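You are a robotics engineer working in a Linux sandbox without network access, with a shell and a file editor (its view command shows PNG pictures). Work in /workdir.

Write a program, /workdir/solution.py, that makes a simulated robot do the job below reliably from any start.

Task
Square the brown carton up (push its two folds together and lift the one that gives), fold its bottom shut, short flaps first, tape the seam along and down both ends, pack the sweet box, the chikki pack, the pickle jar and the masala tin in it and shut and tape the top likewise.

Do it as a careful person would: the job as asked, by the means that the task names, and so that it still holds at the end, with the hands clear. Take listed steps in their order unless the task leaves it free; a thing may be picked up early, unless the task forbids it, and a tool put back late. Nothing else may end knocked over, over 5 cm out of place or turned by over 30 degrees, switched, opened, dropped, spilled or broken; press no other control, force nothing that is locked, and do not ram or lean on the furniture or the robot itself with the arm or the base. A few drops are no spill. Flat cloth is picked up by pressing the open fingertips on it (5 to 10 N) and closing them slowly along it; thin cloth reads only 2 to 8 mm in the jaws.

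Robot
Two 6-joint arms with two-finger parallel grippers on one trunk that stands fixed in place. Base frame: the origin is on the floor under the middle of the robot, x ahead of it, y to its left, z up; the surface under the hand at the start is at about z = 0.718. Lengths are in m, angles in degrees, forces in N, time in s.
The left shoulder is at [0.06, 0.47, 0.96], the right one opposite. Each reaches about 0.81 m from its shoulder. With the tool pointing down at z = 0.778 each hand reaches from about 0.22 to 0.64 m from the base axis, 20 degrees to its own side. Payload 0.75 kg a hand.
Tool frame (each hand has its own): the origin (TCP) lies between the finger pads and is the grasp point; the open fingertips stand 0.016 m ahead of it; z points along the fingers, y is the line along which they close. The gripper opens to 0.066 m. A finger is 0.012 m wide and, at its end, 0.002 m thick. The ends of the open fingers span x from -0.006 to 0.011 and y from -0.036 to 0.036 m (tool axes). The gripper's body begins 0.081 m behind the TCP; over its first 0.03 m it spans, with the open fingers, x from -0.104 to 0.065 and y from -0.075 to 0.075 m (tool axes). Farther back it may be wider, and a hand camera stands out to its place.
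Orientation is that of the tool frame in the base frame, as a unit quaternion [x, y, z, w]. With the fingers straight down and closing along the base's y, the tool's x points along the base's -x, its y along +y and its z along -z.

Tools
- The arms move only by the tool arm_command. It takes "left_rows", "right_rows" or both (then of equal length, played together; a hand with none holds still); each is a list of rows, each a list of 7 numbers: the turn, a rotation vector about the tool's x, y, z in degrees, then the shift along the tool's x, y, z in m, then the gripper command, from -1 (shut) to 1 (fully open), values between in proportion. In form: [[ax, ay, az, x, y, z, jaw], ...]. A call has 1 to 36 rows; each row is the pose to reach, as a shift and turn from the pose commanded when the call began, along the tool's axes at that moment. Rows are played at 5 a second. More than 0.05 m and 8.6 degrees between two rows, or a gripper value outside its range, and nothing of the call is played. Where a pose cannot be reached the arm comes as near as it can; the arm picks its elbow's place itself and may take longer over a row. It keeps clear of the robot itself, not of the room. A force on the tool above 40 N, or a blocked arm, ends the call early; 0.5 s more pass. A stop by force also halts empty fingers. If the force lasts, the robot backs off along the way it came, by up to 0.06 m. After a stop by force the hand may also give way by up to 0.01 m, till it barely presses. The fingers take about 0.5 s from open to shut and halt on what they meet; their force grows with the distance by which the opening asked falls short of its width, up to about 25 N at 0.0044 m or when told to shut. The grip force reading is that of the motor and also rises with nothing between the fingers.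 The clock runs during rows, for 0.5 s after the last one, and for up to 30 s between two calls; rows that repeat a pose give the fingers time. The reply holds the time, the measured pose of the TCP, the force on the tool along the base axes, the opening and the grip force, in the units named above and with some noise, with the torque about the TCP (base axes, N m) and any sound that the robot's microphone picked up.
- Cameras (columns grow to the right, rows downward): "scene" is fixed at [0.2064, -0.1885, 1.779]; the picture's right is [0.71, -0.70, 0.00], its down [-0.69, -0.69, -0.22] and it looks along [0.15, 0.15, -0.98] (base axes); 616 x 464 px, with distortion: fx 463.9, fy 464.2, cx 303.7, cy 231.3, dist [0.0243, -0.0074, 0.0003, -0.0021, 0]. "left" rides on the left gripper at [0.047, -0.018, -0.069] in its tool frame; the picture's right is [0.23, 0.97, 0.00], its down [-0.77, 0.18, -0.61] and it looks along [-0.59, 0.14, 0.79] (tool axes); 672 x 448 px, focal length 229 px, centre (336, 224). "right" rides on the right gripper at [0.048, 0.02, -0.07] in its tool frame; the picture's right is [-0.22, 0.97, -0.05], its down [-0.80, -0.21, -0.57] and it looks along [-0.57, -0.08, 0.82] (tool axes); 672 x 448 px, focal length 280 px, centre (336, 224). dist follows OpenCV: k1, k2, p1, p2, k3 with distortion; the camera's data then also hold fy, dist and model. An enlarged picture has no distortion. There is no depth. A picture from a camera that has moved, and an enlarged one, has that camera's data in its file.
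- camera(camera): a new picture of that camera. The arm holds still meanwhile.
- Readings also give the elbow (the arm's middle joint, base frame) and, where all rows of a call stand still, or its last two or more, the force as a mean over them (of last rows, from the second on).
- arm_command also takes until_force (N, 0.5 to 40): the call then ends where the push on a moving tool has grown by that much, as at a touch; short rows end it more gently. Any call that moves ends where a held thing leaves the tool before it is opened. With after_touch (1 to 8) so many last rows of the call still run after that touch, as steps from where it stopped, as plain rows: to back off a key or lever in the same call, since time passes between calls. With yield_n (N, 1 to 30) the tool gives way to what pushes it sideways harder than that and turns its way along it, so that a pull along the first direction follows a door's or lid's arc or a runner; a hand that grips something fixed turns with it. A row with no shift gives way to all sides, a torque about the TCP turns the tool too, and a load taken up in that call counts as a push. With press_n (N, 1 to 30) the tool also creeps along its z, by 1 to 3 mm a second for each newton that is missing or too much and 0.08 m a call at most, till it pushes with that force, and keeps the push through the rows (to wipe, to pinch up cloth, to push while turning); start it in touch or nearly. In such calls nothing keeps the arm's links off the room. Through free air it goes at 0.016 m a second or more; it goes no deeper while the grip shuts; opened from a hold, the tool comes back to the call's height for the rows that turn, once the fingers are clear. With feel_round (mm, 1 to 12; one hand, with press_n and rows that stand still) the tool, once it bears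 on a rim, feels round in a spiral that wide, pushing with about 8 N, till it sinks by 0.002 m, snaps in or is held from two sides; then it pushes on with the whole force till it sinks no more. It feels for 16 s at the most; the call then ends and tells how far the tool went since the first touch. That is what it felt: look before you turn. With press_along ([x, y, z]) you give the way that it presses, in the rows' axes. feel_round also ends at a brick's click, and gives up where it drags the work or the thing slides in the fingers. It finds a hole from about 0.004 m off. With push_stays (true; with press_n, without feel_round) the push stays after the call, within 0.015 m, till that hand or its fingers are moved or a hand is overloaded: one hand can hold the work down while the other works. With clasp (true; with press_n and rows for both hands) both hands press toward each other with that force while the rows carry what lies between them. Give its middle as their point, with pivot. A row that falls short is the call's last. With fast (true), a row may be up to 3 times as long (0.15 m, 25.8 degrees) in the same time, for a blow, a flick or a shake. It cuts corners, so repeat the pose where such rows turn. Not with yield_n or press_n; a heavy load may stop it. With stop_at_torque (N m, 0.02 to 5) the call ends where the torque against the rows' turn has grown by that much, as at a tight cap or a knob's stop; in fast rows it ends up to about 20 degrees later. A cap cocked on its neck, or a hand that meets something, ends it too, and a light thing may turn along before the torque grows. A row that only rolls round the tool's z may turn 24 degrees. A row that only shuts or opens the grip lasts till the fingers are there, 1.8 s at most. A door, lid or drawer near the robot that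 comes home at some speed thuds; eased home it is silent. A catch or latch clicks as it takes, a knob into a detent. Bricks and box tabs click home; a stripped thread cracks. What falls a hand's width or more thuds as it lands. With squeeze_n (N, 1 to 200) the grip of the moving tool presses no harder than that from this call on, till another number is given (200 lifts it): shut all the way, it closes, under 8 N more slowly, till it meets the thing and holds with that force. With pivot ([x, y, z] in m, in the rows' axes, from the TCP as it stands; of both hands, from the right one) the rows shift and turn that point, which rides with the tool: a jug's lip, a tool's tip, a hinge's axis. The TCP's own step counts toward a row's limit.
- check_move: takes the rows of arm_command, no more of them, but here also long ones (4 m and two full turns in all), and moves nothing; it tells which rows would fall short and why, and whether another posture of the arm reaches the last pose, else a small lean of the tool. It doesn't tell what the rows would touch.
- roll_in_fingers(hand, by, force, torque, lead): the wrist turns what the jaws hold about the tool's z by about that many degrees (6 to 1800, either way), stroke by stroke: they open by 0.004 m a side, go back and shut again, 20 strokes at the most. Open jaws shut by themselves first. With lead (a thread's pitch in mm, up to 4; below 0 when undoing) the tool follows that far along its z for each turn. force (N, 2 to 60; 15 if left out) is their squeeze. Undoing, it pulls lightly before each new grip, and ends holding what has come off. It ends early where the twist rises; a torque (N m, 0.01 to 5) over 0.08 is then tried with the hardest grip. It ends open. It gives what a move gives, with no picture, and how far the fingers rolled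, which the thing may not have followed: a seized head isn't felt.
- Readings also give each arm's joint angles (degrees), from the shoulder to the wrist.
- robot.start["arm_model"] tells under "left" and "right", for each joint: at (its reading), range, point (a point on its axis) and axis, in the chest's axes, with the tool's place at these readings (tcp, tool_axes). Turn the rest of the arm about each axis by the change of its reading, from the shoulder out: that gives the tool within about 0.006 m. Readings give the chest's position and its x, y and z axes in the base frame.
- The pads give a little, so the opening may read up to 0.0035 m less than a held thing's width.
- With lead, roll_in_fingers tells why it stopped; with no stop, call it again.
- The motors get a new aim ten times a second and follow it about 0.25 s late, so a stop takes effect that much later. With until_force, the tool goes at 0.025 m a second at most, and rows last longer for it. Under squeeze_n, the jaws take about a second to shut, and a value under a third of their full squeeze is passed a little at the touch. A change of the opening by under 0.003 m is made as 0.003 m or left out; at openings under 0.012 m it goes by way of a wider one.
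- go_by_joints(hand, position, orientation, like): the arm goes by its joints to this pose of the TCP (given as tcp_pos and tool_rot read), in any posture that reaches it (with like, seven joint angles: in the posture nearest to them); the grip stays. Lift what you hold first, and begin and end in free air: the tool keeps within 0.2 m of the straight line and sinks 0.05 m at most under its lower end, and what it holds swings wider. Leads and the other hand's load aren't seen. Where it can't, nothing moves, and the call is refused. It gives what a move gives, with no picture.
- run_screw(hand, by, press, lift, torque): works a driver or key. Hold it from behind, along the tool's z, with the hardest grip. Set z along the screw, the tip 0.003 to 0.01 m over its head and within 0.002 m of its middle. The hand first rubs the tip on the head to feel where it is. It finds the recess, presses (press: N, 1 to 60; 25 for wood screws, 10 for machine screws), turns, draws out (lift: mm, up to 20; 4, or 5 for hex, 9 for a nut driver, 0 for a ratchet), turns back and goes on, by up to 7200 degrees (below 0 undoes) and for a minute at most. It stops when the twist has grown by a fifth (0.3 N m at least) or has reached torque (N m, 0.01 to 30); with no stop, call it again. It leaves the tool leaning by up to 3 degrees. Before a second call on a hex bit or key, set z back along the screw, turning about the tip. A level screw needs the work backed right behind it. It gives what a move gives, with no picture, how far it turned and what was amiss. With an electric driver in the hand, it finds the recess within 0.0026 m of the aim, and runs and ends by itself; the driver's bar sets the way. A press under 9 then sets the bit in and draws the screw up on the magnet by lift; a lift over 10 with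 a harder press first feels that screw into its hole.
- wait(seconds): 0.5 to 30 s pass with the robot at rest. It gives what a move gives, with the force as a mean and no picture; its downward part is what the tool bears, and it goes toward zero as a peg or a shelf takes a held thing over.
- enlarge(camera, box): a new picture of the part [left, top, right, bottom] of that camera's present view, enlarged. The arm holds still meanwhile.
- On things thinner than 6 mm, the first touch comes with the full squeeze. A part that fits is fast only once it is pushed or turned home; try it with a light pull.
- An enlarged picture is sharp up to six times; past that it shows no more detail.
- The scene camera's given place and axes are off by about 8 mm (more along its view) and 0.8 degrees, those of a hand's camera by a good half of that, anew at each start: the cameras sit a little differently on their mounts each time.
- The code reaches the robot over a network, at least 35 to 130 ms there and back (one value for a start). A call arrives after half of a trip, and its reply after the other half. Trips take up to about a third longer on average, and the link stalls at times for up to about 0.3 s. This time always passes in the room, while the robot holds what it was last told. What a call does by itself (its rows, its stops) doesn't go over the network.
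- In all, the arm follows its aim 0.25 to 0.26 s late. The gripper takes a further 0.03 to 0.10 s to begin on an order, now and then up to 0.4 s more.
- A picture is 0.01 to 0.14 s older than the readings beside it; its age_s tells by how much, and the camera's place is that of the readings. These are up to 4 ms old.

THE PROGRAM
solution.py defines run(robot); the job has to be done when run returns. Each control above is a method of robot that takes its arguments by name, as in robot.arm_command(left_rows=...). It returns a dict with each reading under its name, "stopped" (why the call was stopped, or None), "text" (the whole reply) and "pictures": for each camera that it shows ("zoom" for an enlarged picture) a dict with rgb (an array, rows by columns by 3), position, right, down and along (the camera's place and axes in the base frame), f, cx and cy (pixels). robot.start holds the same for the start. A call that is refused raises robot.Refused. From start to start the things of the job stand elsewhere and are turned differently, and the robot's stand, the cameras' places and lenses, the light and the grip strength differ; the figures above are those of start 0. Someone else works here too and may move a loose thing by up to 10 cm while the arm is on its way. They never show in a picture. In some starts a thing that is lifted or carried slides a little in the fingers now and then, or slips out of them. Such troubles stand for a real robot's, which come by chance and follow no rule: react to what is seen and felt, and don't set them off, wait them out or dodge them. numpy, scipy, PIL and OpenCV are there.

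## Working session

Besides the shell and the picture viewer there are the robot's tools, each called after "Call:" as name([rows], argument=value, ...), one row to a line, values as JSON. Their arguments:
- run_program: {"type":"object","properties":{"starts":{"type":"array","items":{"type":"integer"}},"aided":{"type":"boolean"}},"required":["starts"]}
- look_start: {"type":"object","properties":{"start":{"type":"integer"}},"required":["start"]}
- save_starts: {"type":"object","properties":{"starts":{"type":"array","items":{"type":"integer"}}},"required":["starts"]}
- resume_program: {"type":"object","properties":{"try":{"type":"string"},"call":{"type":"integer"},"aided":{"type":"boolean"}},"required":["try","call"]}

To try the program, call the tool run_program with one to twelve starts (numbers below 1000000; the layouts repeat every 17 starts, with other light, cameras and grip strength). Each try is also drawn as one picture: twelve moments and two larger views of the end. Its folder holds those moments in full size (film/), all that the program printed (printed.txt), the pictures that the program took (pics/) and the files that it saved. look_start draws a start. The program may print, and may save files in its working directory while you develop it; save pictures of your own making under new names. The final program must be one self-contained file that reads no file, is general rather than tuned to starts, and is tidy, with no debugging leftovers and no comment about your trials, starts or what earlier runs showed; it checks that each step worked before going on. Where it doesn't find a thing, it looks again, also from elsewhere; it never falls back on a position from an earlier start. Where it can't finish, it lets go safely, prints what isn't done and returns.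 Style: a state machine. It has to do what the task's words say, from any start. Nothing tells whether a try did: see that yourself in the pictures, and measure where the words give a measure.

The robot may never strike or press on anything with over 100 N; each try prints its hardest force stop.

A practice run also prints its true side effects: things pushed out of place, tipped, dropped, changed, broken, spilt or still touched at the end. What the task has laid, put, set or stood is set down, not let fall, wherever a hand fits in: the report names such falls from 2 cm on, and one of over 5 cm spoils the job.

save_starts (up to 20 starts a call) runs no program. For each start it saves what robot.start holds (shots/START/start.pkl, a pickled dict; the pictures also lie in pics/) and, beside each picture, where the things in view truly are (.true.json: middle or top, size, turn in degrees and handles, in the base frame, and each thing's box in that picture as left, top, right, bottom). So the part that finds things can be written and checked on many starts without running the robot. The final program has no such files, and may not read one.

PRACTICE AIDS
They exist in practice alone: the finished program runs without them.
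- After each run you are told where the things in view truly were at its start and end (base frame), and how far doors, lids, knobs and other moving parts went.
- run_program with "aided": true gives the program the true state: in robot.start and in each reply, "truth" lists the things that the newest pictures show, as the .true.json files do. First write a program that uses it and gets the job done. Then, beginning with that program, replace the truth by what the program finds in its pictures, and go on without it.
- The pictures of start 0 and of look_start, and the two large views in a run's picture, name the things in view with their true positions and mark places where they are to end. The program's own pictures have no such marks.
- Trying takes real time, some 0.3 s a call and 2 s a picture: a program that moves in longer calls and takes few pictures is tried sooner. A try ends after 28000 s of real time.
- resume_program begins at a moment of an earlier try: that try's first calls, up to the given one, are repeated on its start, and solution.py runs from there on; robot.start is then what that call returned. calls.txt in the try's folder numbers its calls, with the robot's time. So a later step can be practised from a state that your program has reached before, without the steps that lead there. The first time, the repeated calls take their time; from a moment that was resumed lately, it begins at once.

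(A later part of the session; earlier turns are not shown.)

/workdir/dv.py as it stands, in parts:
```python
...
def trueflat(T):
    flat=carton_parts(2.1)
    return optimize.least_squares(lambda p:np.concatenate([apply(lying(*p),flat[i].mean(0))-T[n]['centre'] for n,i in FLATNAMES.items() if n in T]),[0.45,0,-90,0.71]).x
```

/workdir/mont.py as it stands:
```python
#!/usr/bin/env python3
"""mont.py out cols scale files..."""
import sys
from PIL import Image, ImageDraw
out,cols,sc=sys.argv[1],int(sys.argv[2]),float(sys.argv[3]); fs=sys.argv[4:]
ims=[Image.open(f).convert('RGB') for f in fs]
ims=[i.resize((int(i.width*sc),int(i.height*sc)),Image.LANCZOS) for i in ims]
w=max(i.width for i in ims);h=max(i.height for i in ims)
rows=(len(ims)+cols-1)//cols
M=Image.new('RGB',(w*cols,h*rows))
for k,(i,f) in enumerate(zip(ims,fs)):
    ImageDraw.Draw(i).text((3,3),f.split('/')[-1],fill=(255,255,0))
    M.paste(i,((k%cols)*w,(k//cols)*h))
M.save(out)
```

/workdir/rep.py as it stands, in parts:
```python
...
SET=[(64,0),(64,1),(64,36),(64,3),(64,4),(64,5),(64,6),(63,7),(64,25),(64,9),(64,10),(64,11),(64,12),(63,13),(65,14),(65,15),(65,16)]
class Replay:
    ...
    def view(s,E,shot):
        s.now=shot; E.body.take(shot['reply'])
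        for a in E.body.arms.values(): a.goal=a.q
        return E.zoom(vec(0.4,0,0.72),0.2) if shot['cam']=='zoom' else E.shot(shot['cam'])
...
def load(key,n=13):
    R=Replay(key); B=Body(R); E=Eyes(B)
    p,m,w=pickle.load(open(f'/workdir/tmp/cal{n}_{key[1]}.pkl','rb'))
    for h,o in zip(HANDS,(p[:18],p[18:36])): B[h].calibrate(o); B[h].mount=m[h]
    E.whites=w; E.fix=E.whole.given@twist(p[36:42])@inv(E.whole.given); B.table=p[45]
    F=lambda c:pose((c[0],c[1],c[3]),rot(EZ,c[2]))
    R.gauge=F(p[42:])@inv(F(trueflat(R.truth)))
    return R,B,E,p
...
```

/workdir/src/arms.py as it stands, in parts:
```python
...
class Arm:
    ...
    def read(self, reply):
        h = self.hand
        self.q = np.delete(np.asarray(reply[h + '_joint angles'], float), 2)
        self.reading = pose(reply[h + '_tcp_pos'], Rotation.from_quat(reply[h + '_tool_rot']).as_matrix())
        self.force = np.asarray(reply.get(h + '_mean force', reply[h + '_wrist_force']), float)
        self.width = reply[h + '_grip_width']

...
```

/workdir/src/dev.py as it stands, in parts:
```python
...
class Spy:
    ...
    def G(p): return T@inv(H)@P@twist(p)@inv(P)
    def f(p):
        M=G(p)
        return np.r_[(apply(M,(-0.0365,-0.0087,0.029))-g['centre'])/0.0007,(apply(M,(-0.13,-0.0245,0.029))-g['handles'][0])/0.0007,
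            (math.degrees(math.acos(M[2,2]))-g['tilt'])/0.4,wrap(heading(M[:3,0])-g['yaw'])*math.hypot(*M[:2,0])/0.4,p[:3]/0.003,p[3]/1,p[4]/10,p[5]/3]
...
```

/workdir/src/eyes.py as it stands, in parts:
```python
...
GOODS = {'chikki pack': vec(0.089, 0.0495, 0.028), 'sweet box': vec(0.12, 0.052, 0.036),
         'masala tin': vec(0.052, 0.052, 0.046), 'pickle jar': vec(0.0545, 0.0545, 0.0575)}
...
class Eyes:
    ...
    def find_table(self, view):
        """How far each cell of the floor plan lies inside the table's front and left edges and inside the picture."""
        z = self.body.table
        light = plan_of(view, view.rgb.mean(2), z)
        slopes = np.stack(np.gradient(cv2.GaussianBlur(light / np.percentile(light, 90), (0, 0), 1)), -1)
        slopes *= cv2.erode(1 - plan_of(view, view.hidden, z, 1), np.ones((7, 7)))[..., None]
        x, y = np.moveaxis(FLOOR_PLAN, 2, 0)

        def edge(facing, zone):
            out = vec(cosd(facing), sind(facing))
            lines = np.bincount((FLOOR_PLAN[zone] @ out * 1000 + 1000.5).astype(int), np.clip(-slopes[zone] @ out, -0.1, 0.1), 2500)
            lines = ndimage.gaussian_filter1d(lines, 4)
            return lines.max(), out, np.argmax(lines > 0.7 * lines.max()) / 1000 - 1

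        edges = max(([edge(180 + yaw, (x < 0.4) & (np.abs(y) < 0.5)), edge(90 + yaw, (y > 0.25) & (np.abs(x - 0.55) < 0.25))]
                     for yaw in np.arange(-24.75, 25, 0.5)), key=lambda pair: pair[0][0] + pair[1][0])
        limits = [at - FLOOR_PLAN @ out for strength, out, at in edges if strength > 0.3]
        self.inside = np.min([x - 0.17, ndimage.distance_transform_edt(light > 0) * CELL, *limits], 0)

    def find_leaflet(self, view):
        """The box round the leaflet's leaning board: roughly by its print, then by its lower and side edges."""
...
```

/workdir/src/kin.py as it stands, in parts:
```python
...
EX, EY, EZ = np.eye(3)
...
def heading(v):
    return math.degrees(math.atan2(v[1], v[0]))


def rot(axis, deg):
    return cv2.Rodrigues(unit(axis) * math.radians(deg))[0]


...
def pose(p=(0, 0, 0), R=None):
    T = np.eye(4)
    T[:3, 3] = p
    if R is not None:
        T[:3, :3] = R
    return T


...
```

```bash
cd /workdir && export OMP_NUM_THREADS=1 OPENBLAS_NUM_THREADS=1 && python3 - <<'E'
s=open('src/eyes.py').read()
s=s.replace("key=lambda pair: pair[0][0] + pair[1][0])","key=lambda pair: 0.3 * pair[0][0] + pair[1][0])")
open('src/eyes.py','w').write(s)
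E
cat > tmp/t.py <<'E'
import sys; sys.path.insert(0,'/workdir')
from rep import *
L={}
for key in SET:
    R,B,E,p=load(key,8); view=R.view(E,R.shots[0]); E.find_table(view)
    tr=R.truth; f=trueflat(tr); G=pose((*tr['red tape gun']['centre'][:2],f[3]),rot(EZ,tr['red tape gun']['yaw']))@pose((0.0365,0.0087,0))
    L[key[1]%17]=dict(flat=f,G=G,inside=E.inside,leaflet=E.find_leaflet(view),goods={n:(pose(tr[n]['centre'],rot(EZ,tr[n]['yaw'])),np.array(tr[n]['size'])/2) for n in GOODS},start=key[1])
    print(key[1]%17,'flat',f.round(2),'gun',G[:2,3].round(2),round(heading(G[:3,0])),' '.join(f"{n[0]}({tr[n]['centre'][0]:.2f},{tr[n]['centre'][1]:.2f},{tr[n]['yaw']:.0f})" for n in GOODS))
pickle.dump(L,open('tmp/layouts.pkl','wb'))
print({n:np.array([2*l['goods'][n][1] for l in L.values()]).max(0) for n in GOODS},{n:np.array([2*l['goods'][n][1] for l in L.values()]).min(0) for n in GOODS})
E
python3 tmp/t.py; ls runs/060*/ runs/060*/pics runs/059*/pics runs/058*/pics; cat runs/060*/log.txt | cut -c1-170 | head -90
```

```text
0 flat [  0.4   -0.12 -69.4    0.72] gun [ 0.42 -0.66] -61 c(0.38,0.12,-90) s(0.52,0.15,-78) m(0.45,0.25,-1) p(0.36,0.25,76)
1 flat [  0.38  -0.14 -72.93   0.71] gun [ 0.55 -0.44] 29 c(0.35,0.10,86) s(0.47,0.23,-130) m(0.51,0.07,-53) p(0.34,0.24,166)
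2 flat [  0.47  -0.07 -84.5    0.71] gun [ 0.54 -0.42] 9 c(0.40,0.25,167) s(0.40,0.14,170) m(0.29,0.13,-77) p(0.27,0.35,69)
3 flat [   0.3    -0.24 -107.23    0.72] gun [ 0.38 -0.57] 1 c(0.50,0.00,-170) s(0.39,0.09,22) m(0.41,-0.01,92) p(0.36,0.27,153)
4 flat [  0.38  -0.11 -76.58   0.73] gun [ 0.43 -0.47] 2 c(0.60,0.04,-174) s(0.36,0.31,5) m(0.37,0.17,18) p(0.49,0.09,-27)
5 flat [  0.38  -0.13 -77.38   0.71] gun [ 0.6  -0.39] 55 c(0.57,0.10,116) s(0.44,0.13,107) m(0.29,0.28,-172) p(0.30,0.12,120)
6 flat [  0.37  -0.23 -86.77   0.71] gun [ 0.33 -0.63] 67 c(0.45,-0.00,-155) s(0.34,0.21,165) m(0.32,-0.05,146) p(0.34,0.06,174)
7 flat [   0.35   -0.12 -116.93    0.71] gun [ 0.3  -0.56] -77 c(0.53,0.05,132) s(0.43,0.29,-114) m(0.33,0.33,-161) p(0.37,0.13,-144)
8 flat [   0.49   -0.19 -105.79    0.72] gun [ 0.52 -0.58] -1 c(0.50,0.07,-10) s(0.40,0.23,-42) m(0.31,0.06,-114) p(0.51,-0.03,-113)
9 flat [  0.4   -0.13 -52.86   0.72] gun [ 0.38 -0.49] -58 c(0.58,0.07,-64) s(0.45,0.23,128) m(0.34,0.24,-35) p(0.31,0.08,162)
10 flat [   0.51   -0.18 -139.18    0.73] gun [ 0.46 -0.47] -15 c(0.38,0.26,-86) s(0.66,0.23,91) m(0.45,0.04,-119) p(0.56,0.28,-74)
11 flat [  0.35  -0.01 -88.82   0.73] gun [ 0.53 -0.37] 52 c(0.50,0.24,127) s(0.39,0.32,62) m(0.28,0.17,-103) p(0.38,0.13,-8)
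12 flat [  0.36  -0.09 -38.27   0.73] gun [ 0.46 -0.54] 20 c(0.46,0.24,83) s(0.49,0.12,17) m(0.32,0.07,-172) p(0.38,0.21,87)
13 flat [  0.45  -0.01 -81.9    0.73] gun [ 0.52 -0.35] 27 c(0.32,0.32,97) s(0.50,0.34,19) m(0.30,0.20,-173) p(0.40,0.21,-170)
14 flat [   0.34   -0.19 -103.24    0.72] gun [ 0.43 -0.64] 60 c(0.43,0.11,-143) s(0.59,0.15,66) m(0.50,-0.08,128) p(0.60,-0.16,111)
15 flat [  0.34  -0.19 -95.     0.73] gun [ 0.46 -0.57] 42 c(0.55,0.26,-111) s(0.40,0.08,-108) m(0.32,0.06,114) p(0.59,0.03,100)
16 flat [  0.39  -0.09 -82.15   0.71] gun [ 0.62 -0.36] 10 c(0.44,0.22,-6) s(0.42,0.07,-168) m(0.55,0.07,-136) p(0.29,0.16,24)
{'chikki pack': array([0.096, 0.053, 0.03 ]), 'sweet box': array([0.13 , 0.056, 0.038]), 'masala tin': array([0.056, 0.056, 0.05 ]), 'pickle jar': array([0.058, 0.058, 0.061])} {'chikki pack': array([0.083, 0.046, 0.026]), 'sweet box': array([0.111, 0.048, 0.034]), 'masala tin': array([0.048, 0.048, 0.043]), 'pickle jar': array([0.05 , 0.05 , 0.053])}
runs/058_start2/pics:
349_left.json
349_left.png
366_left.json
366_left.png
387_left.json
387_left.png
410_left.json
410_left.png
428_left.json
428_left.png
430_scene.json
430_scene.png
431_zoom.json
431_zoom.png

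runs/059_start2/pics:
471_scene.json
471_scene.png
472_zoom.json
472_zoom.png

runs/060_start2/:
calls.pkl
calls.txt
film
film.png
log.txt
marks.pkl
pics
printed.txt
solution.py

runs/060_start2/pics:
470_right.json
470_right.png
484_right.json
484_right.png
485_left.json
485_left.png
496_right.json
496_right.png
497_left.json
497_left.png
513_right.json
513_right.png
514_left.json
514_left.png
531_scene.json
531_scene.png
532_zoom.json
532_zoom.png
[392] (-105, 85, 45, 0) BBF=90 BTF=-77 FBF=90 FTF=-78 LBF=90 LTF=93 LW=88 RBF=93 RTF=93  c=[0.359, -0.061, 0.769] yaw=159.0 tilt=90  [[0, 1, 0], [0, -1, 0]]
[393] (-92, 62, 45, 0) BBF=90 BTF=-77 FBF=90 FTF=-78 LBF=90? LTF=93 LW=88 RBF=93 RTF=93  c=[0.359, -0.061, 0.769] yaw=159.0 tilt=90  [[-1, 2, -2], [0, -1, -2]]
[394] (-72, 60, 48, 3) BBF=90 BTF=-59 FBF=90 FTF=-59 LBF=90? LTF=93 LW=88 RBF=93 RTF=93  c=[0.359, -0.061, 0.769] yaw=159.0 tilt=90  [[-2, -1, 0], [0, 1, 2]]
[395] (-50, 57, 48, 4) BBF=90 BTF=-41 FBF=90 FTF=-43 LBF=90? LTF=93 LW=88 RBF=93 RTF=93  c=[0.359, -0.061, 0.769] yaw=159.0 tilt=90  [[-2, -2, 1], [-1, 0, 2]]
[396] (-28, 57, 42, 4) BBF=90 BTF=-23 FBF=90 FTF=-24 LBF=90? LTF=93 LW=88 RBF=93 RTF=93  c=[0.359, -0.061, 0.769] yaw=159.0 tilt=90  [[-1, -1, 3], [0, 0, 3]]
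[397] (0, 57, 25, 4) BBF=90 BTF=3 FBF=90 LBF=90? LTF=93 LW=88 RBF=93 RTF=93  c=[0.359, -0.061, 0.769] yaw=159.0 tilt=90  [[-2, -1, 1], [0, 0, 2]]
[398] (30, 57, 25, 3) BBF=90 BTF=30 FBF=90 FTF=31 LBF=90? LTF=93 LW=88 RBF=93 RTF=93  c=[0.359, -0.061, 0.769] yaw=159.0 tilt=90  [[-1, 3, -4], [-1, -2, -4]]
[399] (60, 57, 25, 3) BBF=90 BTF=62 FBF=90 FTF=64 LBF=90? LTF=93 LW=88 RBF=93 RTF=93  c=[0.359, -0.061, 0.769] yaw=159.0 tilt=90  [[-1, 3, -3], [-1, -2, -4]]
[400] (80, 56, 25, 4) BBF=90 BTF=83 FBF=90 FTF=84 LBF=90? LTF=93 LW=88 RBF=93 RTF=93  c=[0.359, -0.061, 0.769] yaw=159.0 tilt=90  [[-1, 2, -2], [-2, -2, -2]]
[401] (90, 52, 25, 8) BBF=90 BTF=90 FBF=90 FTF=90 LBF=90? LTF=93 LW=88 RBF=93 RTF=93  c=[0.359, -0.061, 0.769] yaw=159.0 tilt=90  [[1, 0, 0], [-1, 2, 2]]
[402] across BBF=90 BTF=88 FBF=90 FTF=90 LBF=90? LTF=93 LW=88 RBF=93 RTF=93  c=[0.359, -0.061, 0.769] yaw=159.0 tilt=90  [[4, 3, -3], [-1, 2, 2]]
[403] down BBF=90 BTF=90 FBF=90 FTF=90 LBF=90? LTF=93 LW=88 RBF=93 RTF=93  c=[0.359, -0.061, 0.769] yaw=159.0 tilt=90  [[2, 3, -1], [-1, 2, 2]]
[404] alone BBF=90 BTF=90 FBF=90 FTF=90 LBF=90? LTF=93 LW=88 RBF=93 RTF=93  c=[0.359, -0.061, 0.769] yaw=159.0 tilt=90  [[2, 3, -1], [-1, 0, -1]]
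[407] red tape gun c=[0.502, -0.437, 0.74] yaw=9.0 tilt=0 z=[0.711, 0.769]
[414] MARK held
[415] (150, 10, 25, 0, 0) [149.  -0.  11.] 89 [148.  -2. 163.] 0.0219  c=[0.359, -0.061, 0.769] yaw=159.0 
[416] (140, -52, 40, 0, 0) [139.  -2. -53.] 88 [178.  -2.  93.] 0.0219  c=[0.359, -0.061, 0.769] yaw=159.0 
[416] hold [-0.3 -1.9  0.2 -0.2 -1.7  0.4] 0.6 88
[417] (130, -52, 42, 0, 0) [130.  -1. -54.] 90 [175.  -0.  90.] 0.0219  c=[0.359, -0.061, 0.769] yaw=159.0 
[420] TEXT heard: rip
[420] (126, -52, 42, -11, 0) [105.   1. -58.] 90 [161.   2.  85.] 0.0234  c=[0.359, -0.061, 0.769] yaw=159.0 
[421] TEXT heard: snap, rip
[421] (126, -36, 42, -11, 0) [102.   0. -43.] 89 [160.   3.  99.] 0.0236  c=[0.359, -0.061, 0.769] yaw=159.0 
[422] TEXT heard: rip
[422] (126, -20, 42, -11, 0) [102.   2. -26.] 89 [159.   4. 116.] 0.0236  c=[0.359, -0.061, 0.769] yaw=159.0 
[423] TEXT heard: rip
[423] (126, -4, 42, -11, 0) [102.   1. -10.] 89 [159.   4. 132.] 0.0236  c=[0.359, -0.061, 0.769] yaw=159.0 
[424] (134, -4, 40, 0, 0) [129.  -1.  -8.] 89 [172.  -0. 134.] 0.0219  c=[0.359, -0.061, 0.769] yaw=159.0 
[425] (130, 24, 35, 0, 0) [130.  -1.  20.] 89 [159.   0. 166.] 0.0219  c=[0.359, -0.061, 0.769] yaw=159.0 
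[426] (104, 24, 33, 0, 0) [104.  -0.  21.] 89 [126.   1. 168.] 0.0219  c=[0.359, -0.061, 0.769] yaw=159.0 
[426] hold [ 2.6 -0.6  0.  -0.5 -0.4  0.5] 1.0 89
[429] (104, 18, 33, 0, 0) [103.  -2.  18.] 90 [124.  -0. 168.] 0.0219  c=[0.359, -0.061, 0.769] yaw=159.0 
[432] (104, 14, 33, 0, -7) [104.  -4.  14.] 90 [126.  -2. 164.] 0.0219  c=[0.359, -0.061, 0.769] yaw=159.0 
[433] TEXT heard: rip
[433] (85, 14, 33, 0, -7) [91. -5. 12.] 89 [110.  -2. 161.] 0.0219  c=[0.359, -0.061, 0.769] yaw=159.0 
[434] TEXT heard: rip
[434] (65, 14, 33, 0, -7) [70. -4. 12.] 90 [ 90.  -2. 161.] 0.0219  c=[0.359, -0.061, 0.769] yaw=159.0 
[435] TEXT heard: rip
[435] (45, 14, 33, 0, -7) [50. -3. 12.] 90 [ 70.  -2. 161.] 0.0219  c=[0.359, -0.061, 0.769] yaw=159.0 
[436] lifted BBF=90 BTF=90 FBF=90 FTF=90 LBF=90? LTF=93 LW=88? RBF=93 RTF=93  c=[0.359, -0.061, 0.769] yaw=159.0 tilt=90  [[0, 0, -1], [1, -2, -2]]
[437] pressed BBF=90 BTF=90 FBF=90 FTF=90 LBF=90? LTF=93 LW=88? RBF=93 RTF=93  c=[0.359, -0.061, 0.769] yaw=159.0 tilt=90  [[0, 2, -2], [1, -2, -2]]
[438] TEXT heard: rip
[438] (0, 14, 33, 0, -7) [ 5. -3. 12.] 90 [ 25.  -2. 161.] 0.0219  c=[0.359, -0.061, 0.769] yaw=159.0 
[439] TEXT heard: rip, rip, rip
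[439] (-50, 14, 28, 0, -7) [-46.  -3.  12.] 90 [-38.  -2. 163.] 0.0219  c=[0.359, -0.061, 0.769] yaw=159.0 
[440] TEXT heard: rip, rip, rip
[440] (-104, 14, 22, 0, -7) [-99.  -3.  13.] 90 [-107.   -2.  162.] 0.0219  c=[0.359, -0.061, 0.769] yaw=159.0 
[441] (-104, 24, 20, 0, 0) [-105.   -2.   21.] 90 [-117.   -3.  170.] 0.0219  c=[0.359, -0.061, 0.769] yaw=159.0 
[442] (-134, 24, -10, 0, 0) [-136.   -3.   21.] 90 [-221.   -3.  145.] 0.0219  c=[0.359, -0.061, 0.769] yaw=159.0 
[443] (-134, -8, -22, 0, 0) [-135.   -3.  -10.] 90 [-245.   -5.   94.] 0.0219  c=[0.359, -0.061, 0.769] yaw=159.0 
[443] hold [-0.1 -0.8  2.1 -0.   0.3  0.1] 0.3 90
[445] (-131, -8, -22, 0, 0) [-132.   -1.   -9.] 90 [-241.   -0.   95.] 0.0219  c=[0.359, -0.061, 0.769] yaw=159.0 
[448] TEXT heard: rip
[448] (-126, -8, -22.11111111111111, 8, 0) [-122.    0.   -6.] 90 [-234.    1.   94.] 0.022  c=[0.359, -0.061, 0.769] yaw=159.0 
[449] TEXT heard: rip
[449] (-126, -16, -21.22222222222222, 8, 0) [-121.   -0.  -14.] 90 [-233.    1.   87.] 0.0222  c=[0.359, -0.061, 0.769] yaw=159.0 
[450] (-126, -24, -20.333333333333332, 8, 0) [-121.    0.  -19.] 90 [-231.    2.   83.] 0.0222  c=[0.359, -0.061, 0.769] yaw=159.0 
[451] (-126, -32, -19.444444444444443, 8, 0) [-121.    1.  -27.] 90 [-229.    1.   77.] 0.0222  c=[0.359, -0.061, 0.769] yaw=159.0 
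[452] TEXT heard: rip
[452] (-126, -40, -18.555555555555557, 8, 0) [-120.    1.  -33.] 90 [-226.    1.   72.] 0.0222  c=[0.359, -0.061, 0.769] yaw=159.0 
[453] (-126, -46, -17.88888888888889, 8, 0) [-120.    2.  -41.] 90 [-225.    2.   65.] 0.0222  c=[0.359, -0.061, 0.769] yaw=159.0 
[454] MARK end
[455] (-126, -46, -10, 8, 0) [-117.   -1.  -45.] 90 [-206.    1.   74.] 0.0226  c=[0.359, -0.061, 0.769] yaw=159.0 
[456] (-126, -46, -5, 8, 0) [-116.   -1.  -44.] 89 [-195.    2.   81.] 0.0226  c=[0.359, -0.061, 0.769] yaw=159.0 
[457] TEXT heard: snap
[457] (-126, -46, 0, 8, 0) [-114.    0.  -44.] 90 [-183.    2.   87.] 0.0226  c=[0.359, -0.061, 0.769] yaw=159.0 
[458] (-145, -46, 10, 0, 0) [-148.    0.  -49.] 90 [-186.    1.   93.] 0.0226  c=[0.359, -0.061, 0.769] yaw=159.0 
[459] (-160, 0, 15, 0, 0) [-161.   -2.   -5.] 90 [-186.   -1.  140.] 0.0226  c=[0.359, -0.061, 0.769] yaw=159.0 
[460] (-160, 60, 25, 0, 0) [-160.   -3.   56.] 89 [-161.   -0.  203.] 0.0226  c=[0.359, -0.061, 0.769] yaw=159.0 
[464] end BBF=90? BTF=90 FBF=90? FTF=90 LBF=90? LTF=93 LW=88 RBF=93? RTF=93  c=[0.359, -0.061, 0.769] yaw=159.0 tilt=90  [[0, 1, -2], [1, -1, -2]]
[465] MARK cut
```

```bash
cd /workdir && ./mont.py tmp/a.png 3 1.0 runs/060_start2/pics/{470_right,484_right,485_left,496_right,497_left,513_right,514_left,532_zoom}.png runs/058_start2/pics/431_zoom.png
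```

```text
(no output)
```

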